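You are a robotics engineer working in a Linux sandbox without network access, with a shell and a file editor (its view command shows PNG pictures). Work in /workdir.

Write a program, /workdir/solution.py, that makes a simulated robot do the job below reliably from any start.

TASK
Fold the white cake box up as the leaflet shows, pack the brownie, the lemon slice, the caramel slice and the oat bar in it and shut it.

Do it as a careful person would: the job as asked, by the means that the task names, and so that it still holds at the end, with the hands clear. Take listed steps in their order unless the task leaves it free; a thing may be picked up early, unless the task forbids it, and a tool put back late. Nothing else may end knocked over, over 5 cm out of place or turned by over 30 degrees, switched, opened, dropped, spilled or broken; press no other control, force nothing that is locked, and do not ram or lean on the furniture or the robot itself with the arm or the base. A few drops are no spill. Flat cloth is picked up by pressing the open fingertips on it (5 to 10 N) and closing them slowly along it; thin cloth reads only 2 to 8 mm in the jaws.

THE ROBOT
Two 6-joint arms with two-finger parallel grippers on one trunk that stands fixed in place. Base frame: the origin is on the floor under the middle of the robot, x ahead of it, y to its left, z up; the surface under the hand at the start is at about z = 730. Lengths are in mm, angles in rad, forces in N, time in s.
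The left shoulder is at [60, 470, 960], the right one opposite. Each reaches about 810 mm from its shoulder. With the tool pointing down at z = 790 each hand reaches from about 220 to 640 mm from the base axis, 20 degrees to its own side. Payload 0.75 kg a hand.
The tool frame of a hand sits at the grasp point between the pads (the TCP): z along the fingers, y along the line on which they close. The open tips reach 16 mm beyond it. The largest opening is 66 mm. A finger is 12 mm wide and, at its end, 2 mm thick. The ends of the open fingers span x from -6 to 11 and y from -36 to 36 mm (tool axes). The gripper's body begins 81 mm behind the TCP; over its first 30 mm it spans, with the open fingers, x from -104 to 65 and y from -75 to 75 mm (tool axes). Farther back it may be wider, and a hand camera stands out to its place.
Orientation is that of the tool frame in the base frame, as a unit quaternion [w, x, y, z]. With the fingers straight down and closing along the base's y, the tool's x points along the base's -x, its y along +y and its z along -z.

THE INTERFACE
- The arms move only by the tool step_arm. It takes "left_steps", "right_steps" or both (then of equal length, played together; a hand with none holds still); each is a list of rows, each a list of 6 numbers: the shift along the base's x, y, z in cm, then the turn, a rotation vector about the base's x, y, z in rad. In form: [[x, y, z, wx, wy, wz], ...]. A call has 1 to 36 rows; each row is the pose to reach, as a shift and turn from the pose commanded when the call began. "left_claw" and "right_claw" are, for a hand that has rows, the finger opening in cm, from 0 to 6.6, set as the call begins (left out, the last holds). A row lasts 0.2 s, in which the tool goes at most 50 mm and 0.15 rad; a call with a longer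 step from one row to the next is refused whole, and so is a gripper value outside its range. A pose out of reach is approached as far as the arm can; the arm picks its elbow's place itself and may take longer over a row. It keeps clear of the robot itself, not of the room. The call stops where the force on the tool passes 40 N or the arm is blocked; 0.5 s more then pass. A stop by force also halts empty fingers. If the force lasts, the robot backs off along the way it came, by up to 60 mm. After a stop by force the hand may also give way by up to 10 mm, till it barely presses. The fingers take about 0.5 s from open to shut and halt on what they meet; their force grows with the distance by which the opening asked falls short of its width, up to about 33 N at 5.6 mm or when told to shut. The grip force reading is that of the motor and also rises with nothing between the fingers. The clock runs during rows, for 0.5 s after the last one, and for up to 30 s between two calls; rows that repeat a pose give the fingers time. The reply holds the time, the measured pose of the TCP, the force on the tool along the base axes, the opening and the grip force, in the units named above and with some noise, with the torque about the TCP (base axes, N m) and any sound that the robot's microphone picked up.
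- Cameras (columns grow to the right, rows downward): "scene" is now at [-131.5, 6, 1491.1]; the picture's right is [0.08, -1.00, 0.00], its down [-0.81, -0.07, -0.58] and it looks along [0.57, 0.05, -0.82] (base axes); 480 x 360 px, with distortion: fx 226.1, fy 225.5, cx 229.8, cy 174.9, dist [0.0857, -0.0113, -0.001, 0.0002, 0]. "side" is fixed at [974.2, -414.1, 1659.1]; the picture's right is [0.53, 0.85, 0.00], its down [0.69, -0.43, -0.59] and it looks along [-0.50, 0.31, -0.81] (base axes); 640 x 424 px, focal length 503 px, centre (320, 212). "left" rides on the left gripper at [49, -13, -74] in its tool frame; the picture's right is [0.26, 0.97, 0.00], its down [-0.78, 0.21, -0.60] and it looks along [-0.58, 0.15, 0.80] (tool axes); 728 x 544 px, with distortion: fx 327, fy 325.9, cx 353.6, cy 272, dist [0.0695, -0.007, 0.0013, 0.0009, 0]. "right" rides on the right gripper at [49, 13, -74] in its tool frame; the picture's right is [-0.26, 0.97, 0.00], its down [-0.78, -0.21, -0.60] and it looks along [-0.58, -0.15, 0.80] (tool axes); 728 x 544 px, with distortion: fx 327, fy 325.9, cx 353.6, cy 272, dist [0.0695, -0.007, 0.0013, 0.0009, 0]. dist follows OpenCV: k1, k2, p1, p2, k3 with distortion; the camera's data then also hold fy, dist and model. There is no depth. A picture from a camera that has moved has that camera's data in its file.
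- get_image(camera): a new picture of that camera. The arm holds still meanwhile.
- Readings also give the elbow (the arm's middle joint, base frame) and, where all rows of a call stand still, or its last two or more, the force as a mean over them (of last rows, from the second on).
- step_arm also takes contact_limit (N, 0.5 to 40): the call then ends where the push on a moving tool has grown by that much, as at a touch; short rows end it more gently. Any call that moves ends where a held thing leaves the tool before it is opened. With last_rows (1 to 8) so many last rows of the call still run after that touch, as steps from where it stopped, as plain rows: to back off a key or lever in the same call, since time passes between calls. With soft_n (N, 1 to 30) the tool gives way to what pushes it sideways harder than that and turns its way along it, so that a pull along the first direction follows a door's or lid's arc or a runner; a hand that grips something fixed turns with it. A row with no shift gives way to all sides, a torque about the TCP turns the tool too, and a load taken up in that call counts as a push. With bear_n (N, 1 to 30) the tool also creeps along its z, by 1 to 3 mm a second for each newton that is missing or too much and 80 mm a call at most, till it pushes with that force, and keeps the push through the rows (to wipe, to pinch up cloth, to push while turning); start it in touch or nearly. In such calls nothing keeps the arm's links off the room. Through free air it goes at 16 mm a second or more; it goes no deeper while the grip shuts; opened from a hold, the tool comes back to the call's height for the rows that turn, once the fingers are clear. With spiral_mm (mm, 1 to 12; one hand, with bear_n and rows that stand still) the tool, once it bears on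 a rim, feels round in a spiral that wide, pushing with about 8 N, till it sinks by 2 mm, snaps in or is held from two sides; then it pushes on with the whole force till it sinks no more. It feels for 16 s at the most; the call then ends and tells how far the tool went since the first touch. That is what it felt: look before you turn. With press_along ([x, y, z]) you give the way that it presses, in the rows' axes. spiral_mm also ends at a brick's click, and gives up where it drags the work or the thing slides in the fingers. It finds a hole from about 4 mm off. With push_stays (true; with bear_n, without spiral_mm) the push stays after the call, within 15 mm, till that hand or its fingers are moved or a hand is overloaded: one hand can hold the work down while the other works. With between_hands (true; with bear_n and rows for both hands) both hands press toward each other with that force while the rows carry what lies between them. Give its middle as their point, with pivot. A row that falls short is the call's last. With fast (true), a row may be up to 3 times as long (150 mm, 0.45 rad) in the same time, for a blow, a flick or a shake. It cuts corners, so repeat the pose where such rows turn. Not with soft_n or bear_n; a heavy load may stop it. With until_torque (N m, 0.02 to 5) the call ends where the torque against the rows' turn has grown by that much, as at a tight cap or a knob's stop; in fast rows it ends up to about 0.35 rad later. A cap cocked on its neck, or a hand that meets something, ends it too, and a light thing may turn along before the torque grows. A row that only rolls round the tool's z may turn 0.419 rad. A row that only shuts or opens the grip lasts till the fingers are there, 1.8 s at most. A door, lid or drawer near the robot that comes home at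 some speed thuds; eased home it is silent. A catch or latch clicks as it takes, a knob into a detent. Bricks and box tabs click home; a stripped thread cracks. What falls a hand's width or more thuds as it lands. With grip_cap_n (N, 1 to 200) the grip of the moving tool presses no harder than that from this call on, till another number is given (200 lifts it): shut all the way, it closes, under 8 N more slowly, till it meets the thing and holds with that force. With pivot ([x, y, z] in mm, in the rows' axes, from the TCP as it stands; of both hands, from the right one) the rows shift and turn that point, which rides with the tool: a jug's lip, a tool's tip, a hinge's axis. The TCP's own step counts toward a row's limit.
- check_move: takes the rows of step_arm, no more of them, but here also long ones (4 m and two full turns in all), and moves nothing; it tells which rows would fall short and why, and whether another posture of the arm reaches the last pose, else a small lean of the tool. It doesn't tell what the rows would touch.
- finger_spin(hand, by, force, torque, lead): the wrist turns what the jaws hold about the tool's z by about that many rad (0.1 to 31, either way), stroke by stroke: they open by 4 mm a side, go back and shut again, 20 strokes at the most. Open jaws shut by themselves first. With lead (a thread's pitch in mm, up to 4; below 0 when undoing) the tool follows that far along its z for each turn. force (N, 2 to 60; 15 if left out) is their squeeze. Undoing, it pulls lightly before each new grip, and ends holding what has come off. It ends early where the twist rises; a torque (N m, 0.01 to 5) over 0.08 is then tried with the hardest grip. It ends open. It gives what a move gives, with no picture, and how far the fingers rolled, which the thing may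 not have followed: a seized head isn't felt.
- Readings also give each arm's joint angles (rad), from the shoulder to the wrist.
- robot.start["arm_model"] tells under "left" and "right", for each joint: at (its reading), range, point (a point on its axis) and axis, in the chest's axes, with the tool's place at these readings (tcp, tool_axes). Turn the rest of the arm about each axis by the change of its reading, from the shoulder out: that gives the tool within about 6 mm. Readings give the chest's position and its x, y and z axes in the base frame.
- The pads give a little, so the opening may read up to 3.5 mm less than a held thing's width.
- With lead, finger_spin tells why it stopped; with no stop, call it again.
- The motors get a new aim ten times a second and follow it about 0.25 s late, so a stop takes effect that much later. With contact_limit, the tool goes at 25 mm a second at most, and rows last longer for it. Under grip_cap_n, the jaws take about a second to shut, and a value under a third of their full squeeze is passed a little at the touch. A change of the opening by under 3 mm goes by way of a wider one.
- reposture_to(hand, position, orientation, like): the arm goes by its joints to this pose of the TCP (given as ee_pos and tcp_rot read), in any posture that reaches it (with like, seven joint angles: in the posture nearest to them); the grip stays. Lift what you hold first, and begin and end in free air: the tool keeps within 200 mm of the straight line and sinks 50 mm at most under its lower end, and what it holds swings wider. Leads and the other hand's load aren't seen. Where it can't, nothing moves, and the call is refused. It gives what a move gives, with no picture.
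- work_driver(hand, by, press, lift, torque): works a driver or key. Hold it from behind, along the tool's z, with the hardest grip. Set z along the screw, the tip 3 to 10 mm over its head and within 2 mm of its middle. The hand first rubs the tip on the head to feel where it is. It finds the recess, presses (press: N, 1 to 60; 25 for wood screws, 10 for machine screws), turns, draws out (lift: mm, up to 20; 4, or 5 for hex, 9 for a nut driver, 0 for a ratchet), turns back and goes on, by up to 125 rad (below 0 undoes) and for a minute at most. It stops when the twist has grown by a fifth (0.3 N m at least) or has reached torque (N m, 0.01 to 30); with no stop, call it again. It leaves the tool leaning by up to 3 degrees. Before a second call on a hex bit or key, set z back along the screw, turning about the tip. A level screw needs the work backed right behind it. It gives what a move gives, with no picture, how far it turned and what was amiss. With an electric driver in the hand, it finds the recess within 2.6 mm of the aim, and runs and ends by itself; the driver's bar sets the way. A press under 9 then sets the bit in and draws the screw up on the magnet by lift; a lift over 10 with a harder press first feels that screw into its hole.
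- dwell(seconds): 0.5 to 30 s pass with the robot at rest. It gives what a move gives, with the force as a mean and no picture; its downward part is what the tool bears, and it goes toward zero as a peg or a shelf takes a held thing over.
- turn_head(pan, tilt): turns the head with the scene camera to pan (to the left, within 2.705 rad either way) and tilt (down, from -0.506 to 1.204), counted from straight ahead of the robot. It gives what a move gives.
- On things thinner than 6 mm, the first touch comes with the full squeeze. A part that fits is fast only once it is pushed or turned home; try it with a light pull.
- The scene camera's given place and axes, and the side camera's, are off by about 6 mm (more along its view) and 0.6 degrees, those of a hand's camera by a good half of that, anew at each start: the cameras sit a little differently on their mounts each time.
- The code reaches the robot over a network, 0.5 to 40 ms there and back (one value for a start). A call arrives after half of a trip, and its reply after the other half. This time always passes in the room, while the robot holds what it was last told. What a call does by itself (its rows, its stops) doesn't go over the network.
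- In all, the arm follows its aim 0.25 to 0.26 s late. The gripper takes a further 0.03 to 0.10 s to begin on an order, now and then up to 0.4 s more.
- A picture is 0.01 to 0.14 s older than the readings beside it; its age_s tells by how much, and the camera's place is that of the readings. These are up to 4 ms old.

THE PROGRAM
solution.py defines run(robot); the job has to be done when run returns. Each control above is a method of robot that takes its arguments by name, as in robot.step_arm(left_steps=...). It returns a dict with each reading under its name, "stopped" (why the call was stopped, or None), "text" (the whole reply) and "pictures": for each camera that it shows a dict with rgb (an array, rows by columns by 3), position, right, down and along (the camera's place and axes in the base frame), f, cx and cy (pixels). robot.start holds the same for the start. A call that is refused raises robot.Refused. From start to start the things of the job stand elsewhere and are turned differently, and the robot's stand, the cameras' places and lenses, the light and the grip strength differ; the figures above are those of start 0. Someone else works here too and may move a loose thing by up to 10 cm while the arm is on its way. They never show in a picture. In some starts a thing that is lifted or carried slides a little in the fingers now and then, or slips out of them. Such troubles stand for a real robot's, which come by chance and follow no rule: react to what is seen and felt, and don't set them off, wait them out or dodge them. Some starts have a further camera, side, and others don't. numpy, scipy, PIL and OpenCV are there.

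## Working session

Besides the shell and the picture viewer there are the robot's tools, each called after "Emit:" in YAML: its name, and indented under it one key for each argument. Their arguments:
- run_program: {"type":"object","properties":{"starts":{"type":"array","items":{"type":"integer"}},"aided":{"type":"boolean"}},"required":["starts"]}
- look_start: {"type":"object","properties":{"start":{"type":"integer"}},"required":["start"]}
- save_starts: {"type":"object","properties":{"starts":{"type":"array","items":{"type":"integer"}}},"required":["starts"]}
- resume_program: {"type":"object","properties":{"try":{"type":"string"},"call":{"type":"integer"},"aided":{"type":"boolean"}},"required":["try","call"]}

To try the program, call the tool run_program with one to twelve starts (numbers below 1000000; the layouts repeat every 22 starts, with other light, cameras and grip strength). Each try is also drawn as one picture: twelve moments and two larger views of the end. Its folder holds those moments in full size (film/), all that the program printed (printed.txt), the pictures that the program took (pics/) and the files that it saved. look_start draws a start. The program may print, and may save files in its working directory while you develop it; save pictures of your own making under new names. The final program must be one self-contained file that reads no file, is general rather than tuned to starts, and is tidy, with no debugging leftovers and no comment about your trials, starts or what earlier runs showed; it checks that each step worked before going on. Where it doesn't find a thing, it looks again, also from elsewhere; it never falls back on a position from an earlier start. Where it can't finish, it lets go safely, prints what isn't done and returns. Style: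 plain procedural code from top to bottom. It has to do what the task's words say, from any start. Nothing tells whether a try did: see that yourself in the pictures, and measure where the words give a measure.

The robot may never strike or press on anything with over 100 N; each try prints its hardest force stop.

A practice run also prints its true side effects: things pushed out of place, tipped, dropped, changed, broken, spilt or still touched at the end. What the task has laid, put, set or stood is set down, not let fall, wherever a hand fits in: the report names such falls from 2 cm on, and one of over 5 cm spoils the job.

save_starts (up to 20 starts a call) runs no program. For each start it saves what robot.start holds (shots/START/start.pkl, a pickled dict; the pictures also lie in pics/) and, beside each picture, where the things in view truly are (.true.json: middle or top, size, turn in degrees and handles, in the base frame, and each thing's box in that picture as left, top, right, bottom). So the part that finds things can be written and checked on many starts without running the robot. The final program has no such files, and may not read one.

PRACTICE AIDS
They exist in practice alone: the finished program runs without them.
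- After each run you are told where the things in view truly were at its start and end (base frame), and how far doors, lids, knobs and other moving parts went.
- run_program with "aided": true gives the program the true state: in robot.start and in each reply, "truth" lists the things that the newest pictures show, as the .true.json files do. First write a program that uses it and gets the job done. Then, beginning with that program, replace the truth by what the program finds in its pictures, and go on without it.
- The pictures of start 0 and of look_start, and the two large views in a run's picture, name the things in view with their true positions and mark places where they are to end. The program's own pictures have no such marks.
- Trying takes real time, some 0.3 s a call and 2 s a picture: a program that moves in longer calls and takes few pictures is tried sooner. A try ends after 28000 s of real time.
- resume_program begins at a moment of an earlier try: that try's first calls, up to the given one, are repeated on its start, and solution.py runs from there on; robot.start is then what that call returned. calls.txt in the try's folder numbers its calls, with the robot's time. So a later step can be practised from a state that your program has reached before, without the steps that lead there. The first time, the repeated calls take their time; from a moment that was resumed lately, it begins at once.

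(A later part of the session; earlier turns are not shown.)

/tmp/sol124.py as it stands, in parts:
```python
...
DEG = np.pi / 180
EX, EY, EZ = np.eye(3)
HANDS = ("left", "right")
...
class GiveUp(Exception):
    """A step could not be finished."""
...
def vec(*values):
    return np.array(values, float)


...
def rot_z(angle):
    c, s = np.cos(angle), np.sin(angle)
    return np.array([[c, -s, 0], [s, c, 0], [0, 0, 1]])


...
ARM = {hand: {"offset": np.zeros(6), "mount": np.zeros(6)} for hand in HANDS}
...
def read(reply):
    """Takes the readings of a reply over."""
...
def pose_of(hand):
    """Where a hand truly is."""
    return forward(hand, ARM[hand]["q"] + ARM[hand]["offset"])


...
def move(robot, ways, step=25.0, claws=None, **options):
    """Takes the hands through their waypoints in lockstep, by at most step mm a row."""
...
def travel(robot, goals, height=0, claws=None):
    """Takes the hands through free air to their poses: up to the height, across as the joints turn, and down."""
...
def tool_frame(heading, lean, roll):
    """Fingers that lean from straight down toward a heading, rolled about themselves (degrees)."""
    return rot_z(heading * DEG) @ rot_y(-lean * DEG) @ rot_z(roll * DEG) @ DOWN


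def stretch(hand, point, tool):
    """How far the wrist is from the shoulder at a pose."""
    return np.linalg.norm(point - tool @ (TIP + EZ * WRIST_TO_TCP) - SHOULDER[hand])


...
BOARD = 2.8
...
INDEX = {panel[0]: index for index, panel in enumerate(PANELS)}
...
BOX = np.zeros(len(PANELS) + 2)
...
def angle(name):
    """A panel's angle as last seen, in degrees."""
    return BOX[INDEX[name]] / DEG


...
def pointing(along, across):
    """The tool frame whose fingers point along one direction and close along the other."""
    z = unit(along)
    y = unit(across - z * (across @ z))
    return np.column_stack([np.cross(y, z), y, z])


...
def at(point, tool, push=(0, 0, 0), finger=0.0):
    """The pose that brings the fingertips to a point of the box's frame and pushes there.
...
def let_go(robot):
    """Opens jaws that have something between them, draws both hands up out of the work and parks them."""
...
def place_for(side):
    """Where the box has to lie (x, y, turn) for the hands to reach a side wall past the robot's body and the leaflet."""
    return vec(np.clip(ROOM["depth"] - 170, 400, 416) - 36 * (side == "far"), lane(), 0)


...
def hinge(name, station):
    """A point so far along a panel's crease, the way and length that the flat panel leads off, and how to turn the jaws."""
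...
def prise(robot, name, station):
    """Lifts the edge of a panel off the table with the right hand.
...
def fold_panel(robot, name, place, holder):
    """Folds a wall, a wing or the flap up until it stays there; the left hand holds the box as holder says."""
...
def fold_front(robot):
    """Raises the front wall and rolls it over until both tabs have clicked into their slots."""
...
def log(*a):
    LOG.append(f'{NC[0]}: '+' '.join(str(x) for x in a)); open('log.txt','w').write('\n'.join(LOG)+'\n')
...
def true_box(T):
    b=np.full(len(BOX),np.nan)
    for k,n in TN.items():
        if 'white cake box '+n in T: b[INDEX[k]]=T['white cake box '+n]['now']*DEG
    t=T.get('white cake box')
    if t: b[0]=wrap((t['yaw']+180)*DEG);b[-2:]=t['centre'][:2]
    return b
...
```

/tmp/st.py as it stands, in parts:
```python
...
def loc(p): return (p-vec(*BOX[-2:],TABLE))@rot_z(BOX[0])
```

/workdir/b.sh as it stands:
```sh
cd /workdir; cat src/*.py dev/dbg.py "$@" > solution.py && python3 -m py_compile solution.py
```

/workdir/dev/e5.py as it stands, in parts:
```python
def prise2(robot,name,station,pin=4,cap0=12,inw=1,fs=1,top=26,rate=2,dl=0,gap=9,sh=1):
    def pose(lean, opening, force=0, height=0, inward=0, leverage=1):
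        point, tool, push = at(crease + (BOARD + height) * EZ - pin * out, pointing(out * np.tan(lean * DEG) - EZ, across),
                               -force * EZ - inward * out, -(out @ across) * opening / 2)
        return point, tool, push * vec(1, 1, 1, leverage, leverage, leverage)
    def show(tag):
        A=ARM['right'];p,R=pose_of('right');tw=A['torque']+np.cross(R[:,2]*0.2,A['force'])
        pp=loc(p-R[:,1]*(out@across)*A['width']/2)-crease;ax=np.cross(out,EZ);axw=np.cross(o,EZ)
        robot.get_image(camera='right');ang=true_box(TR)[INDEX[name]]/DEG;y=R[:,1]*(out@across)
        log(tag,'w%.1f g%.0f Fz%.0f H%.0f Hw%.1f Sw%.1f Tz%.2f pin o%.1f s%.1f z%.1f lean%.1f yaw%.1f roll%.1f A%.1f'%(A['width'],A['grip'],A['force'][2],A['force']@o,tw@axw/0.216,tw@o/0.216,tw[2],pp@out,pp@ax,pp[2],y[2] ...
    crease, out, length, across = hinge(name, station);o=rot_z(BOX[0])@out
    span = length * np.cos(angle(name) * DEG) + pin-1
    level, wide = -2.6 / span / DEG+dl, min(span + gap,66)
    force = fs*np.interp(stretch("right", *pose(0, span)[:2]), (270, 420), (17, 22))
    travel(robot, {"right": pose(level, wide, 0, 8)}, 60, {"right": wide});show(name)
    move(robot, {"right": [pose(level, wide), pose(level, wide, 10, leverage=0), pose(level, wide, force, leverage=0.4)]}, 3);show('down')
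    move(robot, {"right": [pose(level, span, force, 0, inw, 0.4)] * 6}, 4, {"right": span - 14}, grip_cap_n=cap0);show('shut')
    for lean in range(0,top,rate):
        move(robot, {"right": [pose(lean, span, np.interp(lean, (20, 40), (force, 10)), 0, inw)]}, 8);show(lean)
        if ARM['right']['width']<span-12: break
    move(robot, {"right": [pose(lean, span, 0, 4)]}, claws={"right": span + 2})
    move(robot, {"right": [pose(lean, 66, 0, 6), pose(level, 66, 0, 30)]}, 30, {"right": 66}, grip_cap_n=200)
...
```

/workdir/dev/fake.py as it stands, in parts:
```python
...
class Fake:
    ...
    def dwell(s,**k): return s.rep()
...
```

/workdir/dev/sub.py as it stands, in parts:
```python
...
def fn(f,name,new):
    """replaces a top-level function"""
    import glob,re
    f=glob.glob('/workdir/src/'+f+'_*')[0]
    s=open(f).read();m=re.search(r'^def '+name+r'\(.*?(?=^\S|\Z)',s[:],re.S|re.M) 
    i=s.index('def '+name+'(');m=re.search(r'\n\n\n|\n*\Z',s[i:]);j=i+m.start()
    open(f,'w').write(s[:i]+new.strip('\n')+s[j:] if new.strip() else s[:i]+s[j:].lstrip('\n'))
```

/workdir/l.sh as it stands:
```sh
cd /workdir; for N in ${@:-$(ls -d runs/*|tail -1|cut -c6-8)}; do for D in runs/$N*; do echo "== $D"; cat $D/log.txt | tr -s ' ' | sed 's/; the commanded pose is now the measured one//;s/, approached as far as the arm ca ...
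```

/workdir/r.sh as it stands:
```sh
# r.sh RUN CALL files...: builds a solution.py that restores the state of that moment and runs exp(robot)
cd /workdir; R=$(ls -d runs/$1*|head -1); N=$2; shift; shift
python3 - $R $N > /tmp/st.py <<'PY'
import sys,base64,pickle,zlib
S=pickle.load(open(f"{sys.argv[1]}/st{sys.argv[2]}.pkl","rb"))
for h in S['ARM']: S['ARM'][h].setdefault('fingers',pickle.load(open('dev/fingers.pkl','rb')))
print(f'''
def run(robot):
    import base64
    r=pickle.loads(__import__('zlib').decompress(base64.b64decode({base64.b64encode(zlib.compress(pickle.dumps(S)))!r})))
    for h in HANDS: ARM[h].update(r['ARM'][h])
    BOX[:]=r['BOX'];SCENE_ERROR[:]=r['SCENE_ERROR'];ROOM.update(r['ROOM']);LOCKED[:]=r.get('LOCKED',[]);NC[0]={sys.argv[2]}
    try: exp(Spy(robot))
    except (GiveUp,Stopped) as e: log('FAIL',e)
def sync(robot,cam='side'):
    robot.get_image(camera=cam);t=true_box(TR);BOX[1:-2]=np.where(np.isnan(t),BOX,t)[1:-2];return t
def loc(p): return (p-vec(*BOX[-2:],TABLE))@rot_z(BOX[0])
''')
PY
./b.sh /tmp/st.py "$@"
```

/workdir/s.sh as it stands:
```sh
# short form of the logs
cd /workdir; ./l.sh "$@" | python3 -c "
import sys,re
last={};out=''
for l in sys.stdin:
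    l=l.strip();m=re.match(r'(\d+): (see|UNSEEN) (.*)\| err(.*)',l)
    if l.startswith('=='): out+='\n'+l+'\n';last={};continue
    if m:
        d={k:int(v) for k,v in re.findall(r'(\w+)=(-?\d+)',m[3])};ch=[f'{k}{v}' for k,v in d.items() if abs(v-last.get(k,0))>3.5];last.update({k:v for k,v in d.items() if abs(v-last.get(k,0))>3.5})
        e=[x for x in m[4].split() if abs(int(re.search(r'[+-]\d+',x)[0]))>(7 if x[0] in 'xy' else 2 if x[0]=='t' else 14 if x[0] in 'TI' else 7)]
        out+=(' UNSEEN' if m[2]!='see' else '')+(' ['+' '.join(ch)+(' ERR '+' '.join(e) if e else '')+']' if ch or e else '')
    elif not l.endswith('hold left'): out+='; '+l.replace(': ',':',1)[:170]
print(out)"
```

```bash
cd /workdir && ./l.sh
```

```text
== runs/134_start258
67: far wall w65.9 g0 Fz2 H0 Hw-0.1 Sw0.6 Tz-0.08 pin o-6.4 s0.1 z10.5 lean-4.1 yaw0.1 roll0.1 A0.0
69: down w65.2 g0 Fz26 H-7 Hw-5.1 Sw-3.9 Tz-0.09 pin o-6.2 s-0.3 z3.6 lean-4.1 yaw-0.0 roll-0.2 A0.0
71: shut w54.1 g9 Fz12 H5 Hw5.2 Sw1.3 Tz0.07 pin o-1.9 s0.5 z2.4 lean-3.1 yaw0.0 roll-0.3 A0.0
73: 0 w53.7 g10 Fz12 H13 Hw9.5 Sw5.6 Tz0.00 pin o-2.0 s0.7 z2.6 lean0.2 yaw0.1 roll-0.5 A3.5
75: 5 w53.2 g10 Fz13 H12 Hw9.8 Sw4.6 Tz0.17 pin o-1.9 s1.0 z2.4 lean5.2 yaw0.2 roll-0.2 A8.9
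77: 10 w53.2 g10 Fz13 H13 Hw11.4 Sw4.8 Tz0.31 pin o-2.0 s1.3 z2.4 lean10.0 yaw0.3 roll-0.3 A14.0
79: 15 w53.0 g10 Fz12 H12 Hw11.6 Sw4.7 Tz0.39 pin o-2.6 s1.9 z2.6 lean15.0 yaw0.6 roll0.1 A19.3
81: 20 w42.7 g0 Fz14 H9 Hw11.2 Sw4.0 Tz0.33 pin o-2.2 s2.4 z2.3 lean19.2 yaw0.6 roll0.2 A3.6
85: far wing w56.9 g0 Fz3 H-1 Hw-1.0 Sw0.5 Tz-0.18 pin o-6.3 s2.3 z10.1 lean-3.4 yaw0.2 roll0.2 A0.2
87: down w55.8 g0 Fz27 H-2 Hw-1.4 Sw-1.2 Tz-0.19 pin o-6.4 s0.7 z2.7 lean-3.2 yaw-0.1 roll-0.1 A0.2
89: shut w46.0 g10 Fz17 H2 Hw-2.3 Sw1.0 Tz0.04 pin o-5.0 s0.9 z2.8 lean-2.4 yaw-0.0 roll0.1 A0.4
91: 0 w45.9 g10 Fz16 H1 Hw-2.5 Sw0.7 Tz-0.09 pin o-4.8 s1.0 z3.0 lean0.5 yaw-0.1 roll-0.1 A3.5
93: 5 w40.0 g2 Fz18 H-0 Hw-2.3 Sw-0.6 Tz-0.05 pin o-4.7 s1.1 z2.6 lean5.0 yaw-0.1 roll-0.0 A0.6
95: 10 w36.9 g0 Fz14 H3 Hw2.2 Sw-1.0 Tz-0.07 pin o-4.2 s1.5 z3.0 lean9.5 yaw-0.0 roll0.1 A0.6
97: 15 w34.5 g0 Fz17 H-1 Hw0.5 Sw-1.2 Tz-0.07 pin o-4.4 s2.0 z3.1 lean14.4 yaw0.2 roll0.2 A0.6
```

```bash
cd /workdir && python3 - <<'EOF'
s=open('dev/e5.py').read()
s=s.replace("dl=0,gap=9,sh=1)","dl=0,gap=9,F2=None,in2=None,cap2=None,Fe=10)")
s=s.replace("[pose(lean, span, np.interp(lean, (20, 40), (force, 10)), 0, inw)]}, 8)","[pose(lean, span, np.interp(lean, (20, 40), (F2 or force, Fe)), 0, in2 or inw)]}, 8,grip_cap_n=cap2 if cap2 and lean else cap0)")
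s=s.replace("H%.0f Hw%.1f Sw%.1f Tz%.2f pin o%.1f s%.1f z%.1f lean%.1f yaw%.1f roll%.1f A%.1f","H%.0f |F|%.0f pin o%.1f s%.1f z%.1f lean%.1f A%.1f %s").replace("tw@axw/0.216,tw@o/0.216,tw[2],","np.linalg.norm(A['force']),").replace("y@axw/DEG,R[:,2]@axw/DEG,ang))","ang,true_box(TR)[[-2,-1,0]]/(1,1,DEG)))")
open('dev/e5.py','w').write(s)
EOF
cat > /tmp/k.py <<'EOF'
def exp(robot):
    prise2(robot,'far wall',-70,rate=8,top=41,dl=-0.7,pin=6,F2=32,in2=5,cap0=12,cap2=16,Fe=20)
    prise2(robot,'far wing',-235,rate=8,top=41,dl=-0.7,pin=8,F2=32,in2=5,cap0=12,cap2=16,Fe=20)
EOF
./r.sh 124_start258 65 dev/e5.py /tmp/k.py
```

```text
(no output)
```

Emit:
resume_program:
  try: "124_start258"
  call: 65
  aided: true

```text
start 258: the program ran to its end; ended at 209 s after 32 calls; force stops 0; side effects: bake box front is still touched; picture: runs/135_start258/film.png
truly, at the start (base frame, mm): white cake box middle [351.0, -55.0, 731.0], turned 166.0 degrees; brownie middle [683.0, 221.0, 746.0], turned 96.0 degrees; white cake box inside top [351.0, -57.0, 733.0], turned 166.0 degrees; lemon slice middle [611.0, 210.0, 744.0], turned 91.0 degrees; caramel slice middle [540.0, 204.0, 745.0], turned 89.0 degrees; oat bar middle [467.0, 206.0, 745.0], turned 95.0 degrees; white cake box back wall middle [324.0, -164.0, 731.0], turned to -0.0 degrees (shut 90.0, open 0.0); white cake box inner wall middle [393.0, 110.0, 731.0], turned to -0.0 degrees (shut 90.0, open 0.0); white cake box wall top middle [386.0, 82.0, 731.0], turned to -0.0 degrees (shut 90.0, open 0.0); white cake box right front ear middle [256.0, 85.0, 731.0], turned to -0.0 degrees (shut 90.0, open 0.0); white cake box left back ear middle [448.0, -194.0, 731.0], turned to 0.0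 degrees (shut 90.0, open 0.0); white cake box left side middle [475.0, -86.0, 731.0], turned to 0.0 degrees (shut 90.0, open 0.0); white cake box right back ear middle [201.0, -132.0, 731.0], turned to 0.0 degrees (shut 90.0, open 0.0); white cake box front wall middle [379.0, 54.0, 731.0], turned to -0.0 degrees (shut 90.0, open 0.0); white cake box right side middle [228.0, -24.0, 731.0], turned to 0.0 degrees (shut 90.0, open 0.0); chimney biscuit middle [468.0, 428.0, 766.0], turned -90.0 degrees
truly, at the end (base frame, mm): white cake box middle [384.0, -145.0, 732.0], turned 178.0 degrees; brownie middle [683.0, 221.0, 746.0], turned 96.0 degrees; white cake box inside top [384.0, -147.0, 733.0], turned 178.0 degrees; lemon slice middle [611.0, 210.0, 744.0], turned 91.0 degrees; caramel slice middle [540.0, 204.0, 745.0], turned 89.0 degrees; oat bar middle [467.0, 206.0, 745.0], turned 95.0 degrees; white cake box front wall middle [389.0, -33.0, 731.0], turned to 0.0 degrees (shut 90.0, open 0.0); white cake box wall top middle [390.0, -4.0, 731.0], turned to 0.5 degrees (shut 90.0, open 0.0); white cake box left lid wing middle [492.0, -372.0, 733.0], turned to 5.1 degrees (shut 90.0, open 0.0); white cake box inner wall middle [391.0, 25.0, 732.0], turned to -0.0 degrees (shut 90.0, open 0.0); white cake box left back ear middle [507.0, -262.0, 734.0], turned to 0.0 degrees (shut 90.0, open 0.0); white cake box right front ear middle [262.0, -27.0, 732.0], turned to 0.1 degrees (shut 90.0, open 0.0); white cake box left front ear middle [516.0, -38.0, 734.0], turned to 0.0 degrees (shut 90.0, open 0.0); white cake box lid middle [375.0, -364.0, 732.0], turned to 0.2 degrees (shut 90.0, open 0.0); white cake box right side middle [257.0, -140.0, 732.0],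 turned to 0.1 degrees (shut 90.0, open 0.0); white cake box lid flap middle [371.0, -466.0, 732.0], turned to 0.5 degrees (shut 90.0, open 0.0)
truly, parts that move: white cake box back wall turns from 90 (shut) to 0 (open) degrees: -0 at the start, -0.2 to 0.1 on the way, -0.2 at the end; white cake box inner wall turns from 90 (shut) to 0 (open) degrees: -0 at the start, -0 to -0 on the way, -0 at the end; white cake box wall top turns from 90 (shut) to 0 (open) degrees: -0 at the start, -0 to 0.5 on the way, 0.5 at the end; white cake box right front ear turns from 90 (shut) to 0 (open) degrees: -0 at the start, -0 to 0.1 on the way, 0.1 at the end; white cake box left back ear turns from 90 (shut) to 0 (open) degrees: 0 at the start, 0 to 0 on the way, 0 at the end; white cake box left side turns from 90 (shut) to 0 (open) degrees: 0 at the start, 0 to 20.6 on the way, 4.8 at the end; white cake box right back ear turns from 90 (shut) to 0 (open) degrees: 0 at the start, 0 to 0 on the way, 0 at the end; white cake box front wall turns from 90 (shut) to 0 (open) degrees: -0 at the start, -0.1 to -0 on the way, 0 at the end
```

```bash
cd /workdir && ./l.sh
```

```text
== runs/135_start258
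67: far wall w65.9 g0 Fz2 H-1 |F|3 pin o-6.8 s1.0 z10.0 lean-3.3 A0.0 [ 386. -145. -1.]
69: down w65.1 g0 Fz25 H-7 |F|27 pin o-5.4 s-0.1 z2.7 lean-3.3 A0.0 [ 386. -145. -1.]
71: shut w56.5 g10 Fz12 H14 |F|19 pin o-3.8 s-0.3 z2.2 lean-2.8 A0.1 [ 386. -145. -1.]
73: 0 w56.6 g10 Fz23 H19 |F|31 pin o-4.4 s-0.6 z2.2 lean0.1 A3.4 [ 386. -145. -1.]
75: 8 w55.9 g16 Fz22 H19 |F|30 pin o-4.4 s-0.4 z2.0 lean7.4 A11.8 [ 386. -145. -1.]
77: 16 w55.6 g14 Fz24 H19 |F|32 pin o-4.6 s0.1 z2.0 lean15.2 A20.6 [ 386. -145. -1.]
79: 24 w40.8 g0 Fz23 H11 |F|26 pin o-4.5 s0.3 z2.3 lean22.3 A4.8 [ 386. -145. -1.]
83: far wing w59.4 g0 Fz2 H1 |F|3 pin o-9.9 s2.5 z9.9 lean-3.7 A0.2 [ 385. -145. -2.]
85: down w58.0 g0 Fz29 H-7 |F|30 pin o-7.1 s0.8 z3.1 lean-3.6 A0.2 [ 385. -145. -2.]
87: shut w45.1 g10 Fz13 H12 |F|18 pin o-3.0 s0.4 z2.6 lean-2.8 A0.4 [ 386. -145. -1.]
89: 0 w45.0 g10 Fz21 H17 |F|27 pin o-4.7 s0.9 z2.5 lean0.5 A3.9 [ 385. -145. -2.]
91: 8 w45.1 g16 Fz21 H19 |F|28 pin o-6.2 s1.4 z2.4 lean7.4 A11.4 [ 385. -145. -2.]
93: 16 w44.0 g14 Fz22 H18 |F|29 pin o-6.0 s1.8 z2.7 lean14.8 A19.8 [ 385. -145. -2.]
95: 24 w37.9 g0 Fz18 H9 |F|21 pin o-6.9 s1.6 z3.2 lean22.4 A5.0 [ 385. -145. -2.]
```

```bash
cd /workdir && cat > dev/e6.py <<'EOF'
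def prise2(robot,name,station,pin=6,cap0=12,cap=16,in0=1,inw=4,F=28,Fe=20,dl=-0.7,top=34,rows=35):
    def pose(lean, opening, force=0, height=0, inward=0, leverage=1):
        point, tool, push = at(crease + (BOARD + height) * EZ - pin * out, pointing(out * np.tan(lean * DEG) - EZ, across),
                               -force * EZ - inward * out, -(out @ across) * opening / 2)
        return point, tool, push * vec(1, 1, 1, leverage, leverage, leverage)
    def show(tag):
        A=ARM['right'];p,R=pose_of('right')
        pp=loc(p-R[:,1]*(out@across)*A['width']/2)-crease
        robot.get_image(camera='right');ang=true_box(TR)[INDEX[name]]/DEG;y=R[:,1]*(out@across)
        log(tag,'w%.1f g%.0f Fz%.0f H%.0f |F|%.0f pin o%.1f z%.1f lean%.1f A%.1f'%(A['width'],A['grip'],A['force'][2],A['force']@o,np.linalg.norm(A['force']),pp@out,pp[2],y[2]/DEG,ang),true_box(TR)[[-2,-1,0]]/(1,1,DEG))
    crease, out, length, across = hinge(name, station);o=rot_z(BOX[0])@out
    span = length * np.cos(angle(name) * DEG) + pin-1
    level, wide = -2.6 / span / DEG+dl, min(span + 9,66)
    force = np.interp(stretch("right", *pose(0, span)[:2]), (270, 420), (17, 22))
    travel(robot, {"right": pose(level, wide, 0, 8)}, 60, {"right": wide})
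    move(robot, {"right": [pose(level, wide), pose(level, wide, 10, leverage=0), pose(level, wide, force, leverage=0.4)]}, 3)
    move(robot, {"right": [pose(level, span, force, 0, in0, 0.4)] * 6}, 4, {"right": span - 14}, grip_cap_n=cap0);show(name)
    move(robot, {"right": [pose(0, span, F*force/22, 0, inw)] * 2}, 4)
    move(robot, {"right": [pose(lean, span, np.interp(lean, (20, 40), (F*force/22, Fe)), 0, inw) for lean in np.linspace(0,top,rows)]}, 8,grip_cap_n=cap);show('top')
    robot.dwell(seconds=2)
    move(robot, {"right": [pose(top, span, 0, 4)]}, claws={"right": span + 2})
    move(robot, {"right": [pose(top, 66, 0, 6), pose(level, 66, 0, 30)]}, 30, {"right": 66}, grip_cap_n=200);show('end')
    if any(ARM[h]['unsure'] for h in HANDS): let_go(robot)
EOF
cat > /tmp/k.py <<'EOF'
def exp(robot):
    prise2(robot,'far wall',-70)
    prise2(robot,'far wing',-235)
EOF
./r.sh 124_start258 65 dev/e6.py /tmp/k.py
```

```text
(no output)
```

Emit:
resume_program:
  try: "124_start258"
  call: 65
  aided: true

```text
start 258: the program ran to its end; ended at 222 s after 21 calls; force stops 0; side effects: bake box front is still touched; picture: runs/136_start258/film.png
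truly, at the start (base frame, mm): white cake box middle [351.0, -55.0, 731.0], turned 166.0 degrees; brownie middle [683.0, 221.0, 746.0], turned 96.0 degrees; white cake box inside top [351.0, -57.0, 733.0], turned 166.0 degrees; lemon slice middle [611.0, 210.0, 744.0], turned 91.0 degrees; caramel slice middle [540.0, 204.0, 745.0], turned 89.0 degrees; oat bar middle [467.0, 206.0, 745.0], turned 95.0 degrees; white cake box back wall middle [324.0, -164.0, 731.0], turned to -0.0 degrees (shut 90.0, open 0.0); white cake box inner wall middle [393.0, 110.0, 731.0], turned to -0.0 degrees (shut 90.0, open 0.0); white cake box wall top middle [386.0, 82.0, 731.0], turned to -0.0 degrees (shut 90.0, open 0.0); white cake box right front ear middle [256.0, 85.0, 731.0], turned to -0.0 degrees (shut 90.0, open 0.0); white cake box left back ear middle [448.0, -194.0, 731.0], turned to 0.0 degrees (shut 90.0, open 0.0); white cake box left side middle [475.0, -86.0, 731.0], turned to 0.0 degrees (shut 90.0, open 0.0); white cake box right back ear middle [201.0, -132.0, 731.0], turned to 0.0 degrees (shut 90.0, open 0.0); white cake box front wall middle [379.0, 54.0, 731.0], turned to -0.0 degrees (shut 90.0, open 0.0); white cake box right side middle [228.0, -24.0, 731.0], turned to 0.0 degrees (shut 90.0, open 0.0); chimney biscuit middle [468.0, 428.0, 766.0], turned -90.0 degrees
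truly, at the end (base frame, mm): white cake box middle [379.0, -146.0, 732.0], turned 175.0 degrees; brownie middle [683.0, 221.0, 746.0], turned 96.0 degrees; white cake box inside top [379.0, -147.0, 733.0], turned 175.0 degrees; lemon slice middle [611.0, 210.0, 744.0], turned 91.0 degrees; caramel slice middle [540.0, 204.0, 745.0], turned 89.0 degrees; oat bar middle [467.0, 206.0, 745.0], turned 95.0 degrees; white cake box front wall middle [388.0, -34.0, 731.0], turned to 0.0 degrees (shut 90.0, open 0.0); white cake box wall top middle [390.0, -5.0, 731.0], turned to 0.7 degrees (shut 90.0, open 0.0); white cake box left lid wing middle [478.0, -377.0, 732.0], turned to 0.2 degrees (shut 90.0, open 0.0); white cake box inner wall middle [393.0, 23.0, 732.0], turned to -0.0 degrees (shut 90.0, open 0.0); white cake box left back ear middle [497.0, -267.0, 735.0], turned to 0.0 degrees (shut 90.0, open 0.0); white cake box right front ear middle [262.0, -23.0, 732.0], turned to 0.1 degrees (shut 90.0, open 0.0); white cake box left front ear middle [515.0, -44.0, 734.0], turned to 0.0 degrees (shut 90.0, open 0.0); white cake box lid middle [362.0, -364.0, 731.0], turned to 0.2 degrees (shut 90.0, open 0.0); white cake box right side middle [252.0, -136.0, 732.0], turned to 0.1 degrees (shut 90.0, open 0.0); white cake box lid flap middle [354.0, -466.0, 732.0], turned to 0.5 degrees (shut 90.0, open 0.0)
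truly, parts that move: white cake box back wall turns from 90 (shut) to 0 (open) degrees: -0 at the start, -0.1 to 0.1 on the way, -0.1 at the end; white cake box inner wall turns from 90 (shut) to 0 (open) degrees: -0 at the start, -0 to -0 on the way, -0 at the end; white cake box wall top turns from 90 (shut) to 0 (open) degrees: -0 at the start, -0 to 0.7 on the way, 0.7 at the end; white cake box right front ear turns from 90 (shut) to 0 (open) degrees: -0 at the start, -0 to 0.1 on the way, 0.1 at the end; white cake box left back ear turns from 90 (shut) to 0 (open) degrees: 0 at the start, 0 to 0 on the way, 0 at the end; white cake box left side turns from 90 (shut) to 0 (open) degrees: 0 at the start, 0 to 6.4 on the way, 6.4 at the end; white cake box right back ear turns from 90 (shut) to 0 (open) degrees: 0 at the start, 0 to 0 on the way, 0 at the end; white cake box front wall turns from 90 (shut) to 0 (open) degrees: -0 at the start, -0.1 to -0 on the way, 0 at the end
```

```bash
cd /workdir && ./l.sh
```

```text
== runs/136_start258
69: far wall w57.8 g10 Fz14 H12 |F|19 pin o-5.1 z2.1 lean-2.8 A0.1 [ 386. -145. -1.]
72: top w40.3 g0 Fz9 H13 |F|16 pin o-1.1 z2.7 lean31.2 A6.4 [ 383. -145. -3.]
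76: end w66.2 g0 Fz2 H-8 |F|10 pin o-6.0 z32.6 lean-2.8 A6.4 [ 381. -146. -4.]
80: far wing w34.6 g0 Fz18 H3 |F|18 pin o-0.3 z2.8 lean-3.9 A-0.0 [ 381. -146. -4.]
83: top w32.3 g0 Fz13 H8 |F|16 pin o-4.0 z4.0 lean30.9 A0.0 [ 380. -146. -4.]
86: right hand out of reach: row 2 (row 2: the arm can't take that pose from this posture; short by 7.0 mm and 0.035 rad)
86: FAIL out of reach
```

```bash
cd /workdir && cat > /tmp/k.py <<'EOF'
def exp(robot):
    prise2(robot,'near wall',-70,rate=8,top=41,dl=0,pin=2,inw=3,in2=4,cap0=14,cap2=20)
EOF
./r.sh 124_start258 175 dev/e5.py /tmp/k.py
```

```text
(no output)
```

Emit:
resume_program:
  try: "124_start258"
  call: 175
  aided: true

```text
start 258: the program ran to its end; ended at 454 s after 20 calls; force stops 0; side effects: bake box front is still touched; picture: runs/137_start258/film.png
truly, at the start (base frame, mm): white cake box middle [351.0, -55.0, 731.0], turned 166.0 degrees; brownie middle [683.0, 221.0, 746.0], turned 96.0 degrees; white cake box inside top [351.0, -57.0, 733.0], turned 166.0 degrees; lemon slice middle [611.0, 210.0, 744.0], turned 91.0 degrees; caramel slice middle [540.0, 204.0, 745.0], turned 89.0 degrees; oat bar middle [467.0, 206.0, 745.0], turned 95.0 degrees; white cake box back wall middle [324.0, -164.0, 731.0], turned to -0.0 degrees (shut 90.0, open 0.0); white cake box inner wall middle [393.0, 110.0, 731.0], turned to -0.0 degrees (shut 90.0, open 0.0); white cake box wall top middle [386.0, 82.0, 731.0], turned to -0.0 degrees (shut 90.0, open 0.0); white cake box right front ear middle [256.0, 85.0, 731.0], turned to -0.0 degrees (shut 90.0, open 0.0); white cake box left back ear middle [448.0, -194.0, 731.0], turned to 0.0 degrees (shut 90.0, open 0.0);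 white cake box left side middle [475.0, -86.0, 731.0], turned to 0.0 degrees (shut 90.0, open 0.0); white cake box right back ear middle [201.0, -132.0, 731.0], turned to 0.0 degrees (shut 90.0, open 0.0); white cake box front wall middle [379.0, 54.0, 731.0], turned to -0.0 degrees (shut 90.0, open 0.0); white cake box right side middle [228.0, -24.0, 731.0], turned to 0.0 degrees (shut 90.0, open 0.0); chimney biscuit middle [468.0, 428.0, 766.0], turned -90.0 degrees
truly, at the end (base frame, mm): white cake box middle [420.0, -144.0, 731.0], turned -179.0 degrees; brownie middle [683.0, 221.0, 746.0], turned 96.0 degrees; white cake box inside top [420.0, -146.0, 733.0], turned -179.0 degrees; lemon slice middle [611.0, 210.0, 744.0], turned 91.0 degrees; caramel slice middle [540.0, 204.0, 745.0], turned 89.0 degrees; oat bar middle [467.0, 206.0, 745.0], turned 95.0 degrees; white cake box front wall middle [419.0, -32.0, 731.0], turned to -0.0 degrees (shut 90.0, open 0.0); white cake box wall top middle [419.0, -3.0, 731.0], turned to 0.8 degrees (shut 90.0, open 0.0); white cake box right back ear middle [296.0, -257.0, 738.0], turned to 0.4 degrees (shut 90.0, open 0.0); white cake box inner wall middle [418.0, 25.0, 732.0], turned to -0.0 degrees (shut 90.0, open 0.0); white cake box right side middle [294.0, -146.0, 738.0], turned to 14.8 degrees (shut 90.0, open 0.0); white cake box left front ear middle [528.0, -31.0, 757.0], turned to -11.6 degrees (shut 90.0, open 0.0); white cake box right front ear middle [293.0, -33.0, 739.0], turned to 1.2 degrees (shut 90.0, open 0.0); white cake box left side middle [523.0, -143.0, 757.0], turned to 87.7 degrees (shut 90.0, open 0.0); white cake box back wall middle [422.0, -256.0, 732.0], turned to 0.1 degrees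 (shut 90.0, open 0.0); white cake box right lid wing middle [306.0, -368.0, 732.0], turned to 0.3 degrees (shut 90.0, open 0.0)
truly, parts that move: white cake box back wall turns from 90 (shut) to 0 (open) degrees: -0 at the start, -0.4 to 0.1 on the way, 0.1 at the end; white cake box inner wall turns from 90 (shut) to 0 (open) degrees: -0 at the start, -0 to -0 on the way, -0 at the end; white cake box wall top turns from 90 (shut) to 0 (open) degrees: -0 at the start, -0 to 0.8 on the way, 0.8 at the end; white cake box right front ear turns from 90 (shut) to 0 (open) degrees: -0 at the start, -0 to 1.4 on the way, 1.2 at the end; white cake box left back ear turns from 90 (shut) to 0 (open) degrees: 0 at the start, -29 to 0.5 on the way, -11.8 at the end; white cake box left side turns from 90 (shut) to 0 (open) degrees: 0 at the start, 0 to 148.5 on the way, 87.7 at the end; white cake box right back ear turns from 90 (shut) to 0 (open) degrees: 0 at the start, 0 to 0.5 on the way, 0.4 at the end; white cake box front wall turns from 90 (shut) to 0 (open) degrees: -0 at the start, -0.1 to 0.2 on the way, -0 at the end
```

```bash
cd /workdir && ./l.sh; ls runs/137*/pics runs/135*/pics
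```

```text
== runs/137_start258
177: near wall w61.1 g0 Fz2 H-1 |F|3 pin o-0.5 s-1.2 z10.4 lean-2.9 A0.1 [ 420. -144. 1.]
179: down w60.5 g0 Fz20 H1 |F|20 pin o-2.3 s1.5 z2.2 lean-2.8 A0.1 [ 420. -144. 1.]
181: shut w48.0 g12 Fz17 H4 |F|18 pin o1.1 s0.5 z2.0 lean-2.8 A0.1 [ 420. -144. 1.]
183: 0 w48.0 g12 Fz22 H7 |F|24 pin o0.9 s0.8 z2.1 lean-0.2 A2.6 [ 420. -144. 1.]
185: 8 w48.1 g19 Fz26 H10 |F|27 pin o0.6 s0.8 z2.4 lean7.7 A10.4 [ 420. -144. 1.]
187: 16 w48.1 g19 Fz25 H9 |F|27 pin o0.5 s1.1 z2.9 lean15.1 A17.9 [ 420. -144. 1.]
189: 24 w48.1 g19 Fz22 H9 |F|24 pin o0.2 s1.2 z3.0 lean22.7 A25.9 [ 420. -144. 1.]
191: 32 w48.1 g20 Fz21 H10 |F|24 pin o-0.3 s1.5 z3.5 lean29.7 A33.7 [ 420. -144. 1.]
193: 40 w47.8 g18 Fz17 H10 |F|20 pin o-0.5 s1.8 z4.0 lean36.0 A41.3 [ 420. -144. 1.]
runs/135_start258/pics:
089_right.json
089_right.png
091_right.json
091_right.png
093_right.json
093_right.png
095_right.json
095_right.png
098_right.json
098_right.png
100_right.json
100_right.png
102_right.json
102_right.png
106_right.json
106_right.png
108_right.json
108_right.png
111_right.json
111_right.png
113_right.json
113_right.png
115_right.json
115_right.png
117_right.json
117_right.png
119_right.json
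119_right.png

runs/137_start258/pics:
215_right.json
215_right.png
217_right.json
217_right.png
219_right.json
219_right.png
221_right.json
221_right.png
223_right.json
223_right.png
225_right.json
225_right.png
227_right.json
227_right.png
229_right.json
229_right.png
231_right.json
231_right.png
```

```bash
cd /workdir && python3 - <<'EOF'
from PIL import Image
fs=['135_start258/pics/093','135_start258/pics/100','137_start258/pics/219','137_start258/pics/225']
W=Image.new('RGB',(1440,800))
for i,f in enumerate(fs):
    W.paste(Image.open(f'runs/{f}_right.png').crop((180,130,540,330)).resize((720,400),Image.LANCZOS),(i%2*720,i//2*400))
W.save('/tmp/s.png')
EOF
```

```text
(no output)
```

View /tmp/s.png

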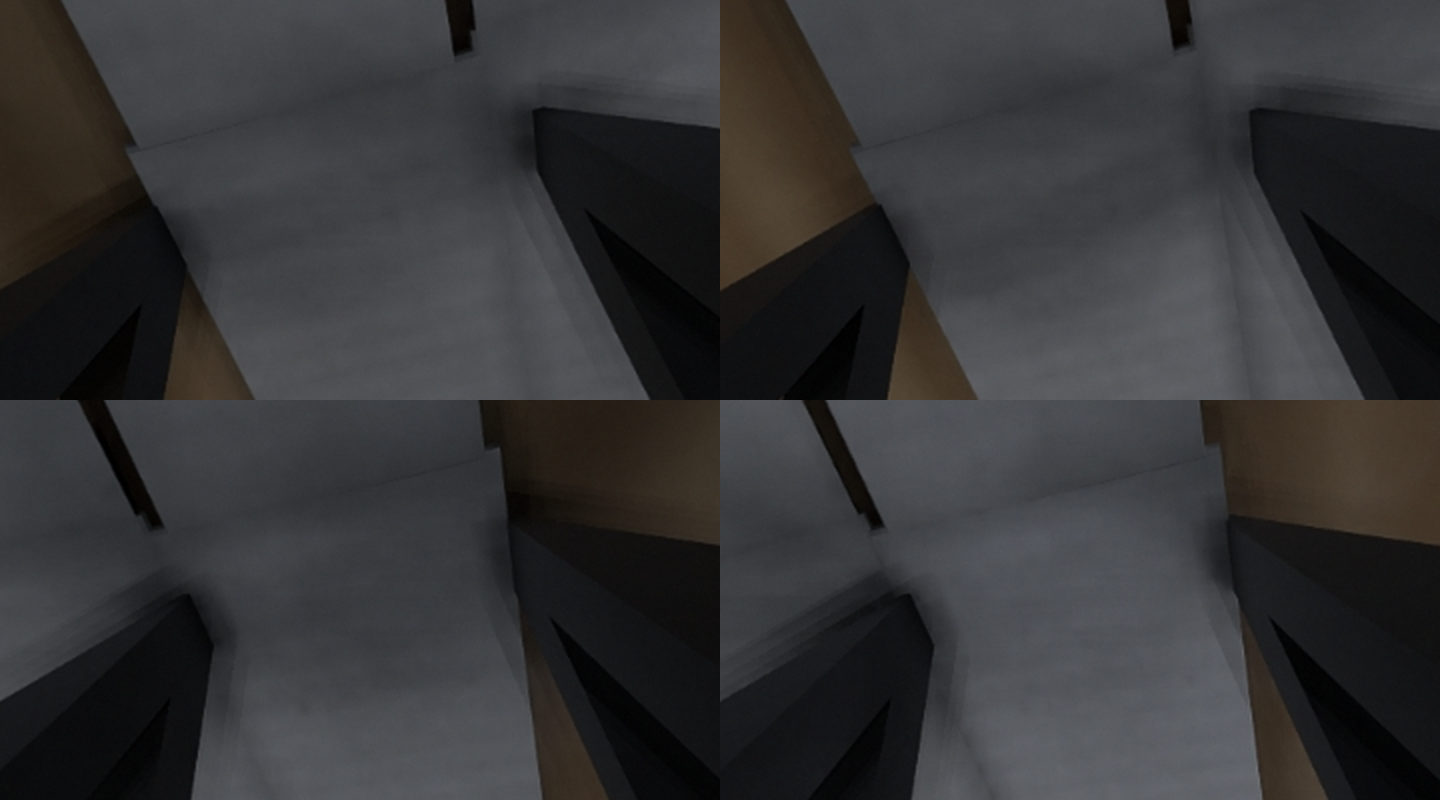

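```bash
cd /workdir && cat dev/sub.py && python3 - <<'EOF'
import sys;sys.path.insert(0,'dev')
from sub import *
fn('f','prise','''def prise(robot, name, station):
    """Lifts the edge of a panel off the table with the right hand.

    One fingertip pins the card beside the crease, the other closes on the panel's edge,
    and the hand tips over the first one.
    """
    def pose(lean, opening, force=0, height=0, inward=0, leverage=1):
        point, tool, push = at(pin + height * EZ, pointing(out * np.tan(lean * DEG) - EZ, across),
                               -force * EZ - inward * out, -(out @ across) * opening / 2)
        return point, tool, push * vec(1, 1, 1, leverage, leverage, leverage)

    crease, out, length, across = hinge(name, station)
    pin, span = crease + BOARD * EZ - 6 * out, length * np.cos(angle(name) * DEG) + 5
    level, wide = -3.3 / span / DEG, min(span + 9, 66)
    force = np.interp(stretch("right", *pose(0, span)[:2]), (270, 420), (17, 22))
    travel(robot, {"right": pose(level, wide, 0, 8)}, 60, {"right": wide})
    move(robot, {"right": [pose(level, wide), pose(level, wide, 10, leverage=0), pose(level, wide, force, leverage=0.4)]}, 3)
    move(robot, {"right": [pose(level, span, force, 0, 1, 0.4)] * 6}, 4, {"right": span - 14}, grip_cap_n=12)
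    span = ARM["right"]["width"]
    pin = pin + out * ((pose_of("right")[0] - pose(level, span)[0]) @ rot_z(BOX[0]) @ out)
    move(robot, {"right": [pose(0, span, force + 4, 0, 5)] * 2}, 4)
    move(robot, {"right": [pose(lean, span, np.interp(lean, (24, 38), (force + 4, 16)), 0, np.interp(lean, (24, 38), (5, 2)))
                           for lean in np.r_[0:12:2, 12:24:0.75, 24:39:2]]}, 8, grip_cap_n=16)
    robot.dwell(seconds=2)
    move(robot, {"right": [pose(38, span, 0, 4)]}, claws={"right": min(span + 2, 66)})
    move(robot, {"right": [pose(38, 66, 0, 6), pose(level, 66, 0, 30)]}, 30, {"right": 66}, grip_cap_n=200)
''')
EOF
cat > /tmp/k.py <<'EOF'
def exp(robot):
    if NC[0]<100: fold_panel(robot,'far wall',place_for('far'),(vec(0, 100, BOARD), tool_frame(-70, 40, 0), 18))
    elif NC[0]<200: fold_panel(robot,'near wall',place_for('near'),(vec(0, 100, BOARD), tool_frame(-70, 40, 0), 18))
    else: fold_front(robot)
def sweep(*a): raise GiveUp('ok')
def crease_front(*a): raise GiveUp('ok')
EOF
./r.sh 124_start258 65 /tmp/k.py
```

```text
def sub(f,*pairs):
    import glob
    f=glob.glob('/workdir/src/'+f+'_*')[0] if len(f)==1 else f
    s=open(f).read()
    for a,b in zip(pairs[::2],pairs[1::2]):
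        assert a in s,(f,a)
        s=s.replace(a,b)
    open(f,'w').write(s)
def fn(f,name,new):
    """replaces a top-level function"""
    import glob,re
    f=glob.glob('/workdir/src/'+f+'_*')[0]
    s=open(f).read();m=re.search(r'^def '+name+r'\(.*?(?=^\S|\Z)',s[:],re.S|re.M) 
    i=s.index('def '+name+'(');m=re.search(r'\n\n\n|\n*\Z',s[i:]);j=i+m.start()
    open(f,'w').write(s[:i]+new.strip('\n')+s[j:] if new.strip() else s[:i]+s[j:].lstrip('\n'))
```

Emit:
resume_program:
  try: "124_start258"
  call: 65
  aided: true

```text
start 258: the program ran to its end; ended at 234 s after 22 calls; force stops 0; side effects: bake box front is still touched; picture: runs/138_start258/film.png
truly, at the start (base frame, mm): white cake box middle [351.0, -55.0, 731.0], turned 166.0 degrees; brownie middle [683.0, 221.0, 746.0], turned 96.0 degrees; white cake box inside top [351.0, -57.0, 733.0], turned 166.0 degrees; lemon slice middle [611.0, 210.0, 744.0], turned 91.0 degrees; caramel slice middle [540.0, 204.0, 745.0], turned 89.0 degrees; oat bar middle [467.0, 206.0, 745.0], turned 95.0 degrees; white cake box back wall middle [324.0, -164.0, 731.0], turned to -0.0 degrees (shut 90.0, open 0.0); white cake box inner wall middle [393.0, 110.0, 731.0], turned to -0.0 degrees (shut 90.0, open 0.0); white cake box wall top middle [386.0, 82.0, 731.0], turned to -0.0 degrees (shut 90.0, open 0.0); white cake box right front ear middle [256.0, 85.0, 731.0], turned to -0.0 degrees (shut 90.0, open 0.0); white cake box left back ear middle [448.0, -194.0, 731.0], turned to 0.0 degrees (shut 90.0, open 0.0); white cake box left side middle [475.0, -86.0, 731.0], turned to 0.0 degrees (shut 90.0, open 0.0); white cake box right back ear middle [201.0, -132.0, 731.0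], turned to 0.0 degrees (shut 90.0, open 0.0); white cake box front wall middle [379.0, 54.0, 731.0], turned to -0.0 degrees (shut 90.0, open 0.0); white cake box right side middle [228.0, -24.0, 731.0], turned to 0.0 degrees (shut 90.0, open 0.0); chimney biscuit middle [468.0, 428.0, 766.0], turned -90.0 degrees
truly, at the end (base frame, mm): white cake box middle [382.0, -146.0, 731.0], turned 177.0 degrees; brownie middle [683.0, 221.0, 746.0], turned 96.0 degrees; white cake box inside top [382.0, -147.0, 733.0], turned 177.0 degrees; lemon slice middle [611.0, 210.0, 744.0], turned 91.0 degrees; caramel slice middle [540.0, 204.0, 745.0], turned 89.0 degrees; oat bar middle [467.0, 206.0, 745.0], turned 95.0 degrees; white cake box front wall middle [388.0, -34.0, 731.0], turned to -0.0 degrees (shut 90.0, open 0.0); white cake box wall top middle [390.0, -5.0, 731.0], turned to 0.5 degrees (shut 90.0, open 0.0); white cake box inner wall middle [391.0, 23.0, 732.0], turned to -0.0 degrees (shut 90.0, open 0.0); white cake box left back ear middle [501.0, -264.0, 741.0], turned to 0.0 degrees (shut 90.0, open 0.0); white cake box left side middle [508.0, -152.0, 741.0], turned to 21.3 degrees (shut 90.0, open 0.0); white cake box right front ear middle [261.0, -27.0, 732.0], turned to 0.1 degrees (shut 90.0, open 0.0); white cake box left front ear middle [513.0, -40.0, 741.0], turned to 0.0 degrees (shut 90.0, open 0.0); white cake box back wall middle [376.0, -258.0, 732.0], turned to 0.0 degrees (shut 90.0, open 0.0); white cake box right side middle [255.0, -139.0, 732.0], turned to 0.1 degrees (shut 90.0, open 0.0); white cake box left lid wing middle [487.0, -374.0, 732.0], turned to 0.2 degrees (shut 90.0, open 0.0)
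truly, parts that move: white cake box back wall turns from 90 (shut) to 0 (open) degrees: -0 at the start, -0 to 0.1 on the way, 0 at the end; white cake box inner wall turns from 90 (shut) to 0 (open) degrees: -0 at the start, -0 to -0 on the way, -0 at the end; white cake box wall top turns from 90 (shut) to 0 (open) degrees: -0 at the start, -0 to 0.5 on the way, 0.5 at the end; white cake box right front ear turns from 90 (shut) to 0 (open) degrees: -0 at the start, -0 to 0.1 on the way, 0.1 at the end; white cake box left back ear turns from 90 (shut) to 0 (open) degrees: 0 at the start, 0 to 0 on the way, 0 at the end; white cake box left side turns from 90 (shut) to 0 (open) degrees: 0 at the start, 0 to 46.6 on the way, 21.3 at the end; white cake box right back ear turns from 90 (shut) to 0 (open) degrees: 0 at the start, 0 to 0 on the way, 0 at the end; white cake box front wall turns from 90 (shut) to 0 (open) degrees: -0 at the start, -0.1 to -0 on the way, -0 at the end
```

```bash
cd /workdir && ./s.sh; ./r.sh 124_start258 175 /tmp/k.py
```

```text
== runs/138_start258
 [x380 y-149]; 67:prise far wall [th-4 Sf6]; 77:prise far wall [Sf20 x376]; 87:sweep far wall; 87:FAIL ok
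```

Emit:
resume_program:
  try: "124_start258"
  call: 175
  aided: true

```text
start 258: the program ran to its end; ended at 491 s after 22 calls; force stops 0; side effects: bake box front is still touched; picture: runs/139_start258/film.png
truly, at the start (base frame, mm): white cake box middle [351.0, -55.0, 731.0], turned 166.0 degrees; brownie middle [683.0, 221.0, 746.0], turned 96.0 degrees; white cake box inside top [351.0, -57.0, 733.0], turned 166.0 degrees; lemon slice middle [611.0, 210.0, 744.0], turned 91.0 degrees; caramel slice middle [540.0, 204.0, 745.0], turned 89.0 degrees; oat bar middle [467.0, 206.0, 745.0], turned 95.0 degrees; white cake box back wall middle [324.0, -164.0, 731.0], turned to -0.0 degrees (shut 90.0, open 0.0); white cake box inner wall middle [393.0, 110.0, 731.0], turned to -0.0 degrees (shut 90.0, open 0.0); white cake box wall top middle [386.0, 82.0, 731.0], turned to -0.0 degrees (shut 90.0, open 0.0); white cake box right front ear middle [256.0, 85.0, 731.0], turned to -0.0 degrees (shut 90.0, open 0.0); white cake box left back ear middle [448.0, -194.0, 731.0], turned to 0.0 degrees (shut 90.0, open 0.0); white cake box left side middle [475.0, -86.0, 731.0], turned to 0.0 degrees (shut 90.0, open 0.0); white cake box right back ear middle [201.0, -132.0, 731.0], turned to 0.0 degrees (shut 90.0, open 0.0); white cake box front wall middle [379.0, 54.0, 731.0], turned to -0.0 degrees (shut 90.0, open 0.0); white cake box right side middle [228.0, -24.0, 731.0], turned to 0.0 degrees (shut 90.0, open 0.0); chimney biscuit middle [468.0, 428.0, 766.0], turned -90.0 degrees
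truly, at the end (base frame, mm): white cake box middle [421.0, -144.0, 731.0], turned -179.0 degrees; brownie middle [683.0, 221.0, 746.0], turned 96.0 degrees; white cake box inside top [421.0, -146.0, 733.0], turned -179.0 degrees; lemon slice middle [611.0, 210.0, 744.0], turned 91.0 degrees; caramel slice middle [540.0, 204.0, 745.0], turned 89.0 degrees; oat bar middle [467.0, 206.0, 745.0], turned 95.0 degrees; white cake box front wall middle [419.0, -32.0, 731.0], turned to -0.0 degrees (shut 90.0, open 0.0); white cake box wall top middle [419.0, -3.0, 731.0], turned to 0.8 degrees (shut 90.0, open 0.0); white cake box inner wall middle [419.0, 25.0, 732.0], turned to -0.0 degrees (shut 90.0, open 0.0); white cake box right back ear middle [296.0, -258.0, 739.0], turned to 0.4 degrees (shut 90.0, open 0.0); white cake box right side middle [295.0, -146.0, 739.0], turned to 16.9 degrees (shut 90.0, open 0.0); white cake box left front ear middle [528.0, -31.0, 757.0], turned to -11.6 degrees (shut 90.0, open 0.0); white cake box right front ear middle [294.0, -33.0, 739.0], turned to 1.1 degrees (shut 90.0, open 0.0); white cake box left side middle [523.0, -143.0, 757.0], turned to 87.7 degrees (shut 90.0, open 0.0); white cake box back wall middle [422.0, -257.0, 732.0], turned to 0.1 degrees (shut 90.0, open 0.0); white cake box right lid wing middle [307.0, -368.0, 732.0], turned to 0.3 degrees (shut 90.0, open 0.0)
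truly, parts that move: white cake box back wall turns from 90 (shut) to 0 (open) degrees: -0 at the start, -0 to 0.2 on the way, 0.1 at the end; white cake box inner wall turns from 90 (shut) to 0 (open) degrees: -0 at the start, -0 to -0 on the way, -0 at the end; white cake box wall top turns from 90 (shut) to 0 (open) degrees: -0 at the start, -0 to 0.8 on the way, 0.8 at the end; white cake box right front ear turns from 90 (shut) to 0 (open) degrees: -0 at the start, -0 to 1.2 on the way, 1.1 at the end; white cake box left back ear turns from 90 (shut) to 0 (open) degrees: 0 at the start, 0 to 0 on the way, 0 at the end; white cake box left side turns from 90 (shut) to 0 (open) degrees: 0 at the start, 0 to 87.7 on the way, 87.7 at the end; white cake box right back ear turns from 90 (shut) to 0 (open) degrees: 0 at the start, 0 to 0.4 on the way, 0.4 at the end; white cake box front wall turns from 90 (shut) to 0 (open) degrees: -0 at the start, -0.1 to -0 on the way, -0 at the end
```

```bash
cd /workdir && ./s.sh; ./r.sh 124_start258 248 /tmp/k.py
```

```text
== runs/139_start258
 [I5 Sf91 Eff-12 Ebf-12 x415 y-151]; 177:prise near wall; 187:prise near wall [Sn16 ERR y-8]; 197:sweep near wall; 197:FAIL ok
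```

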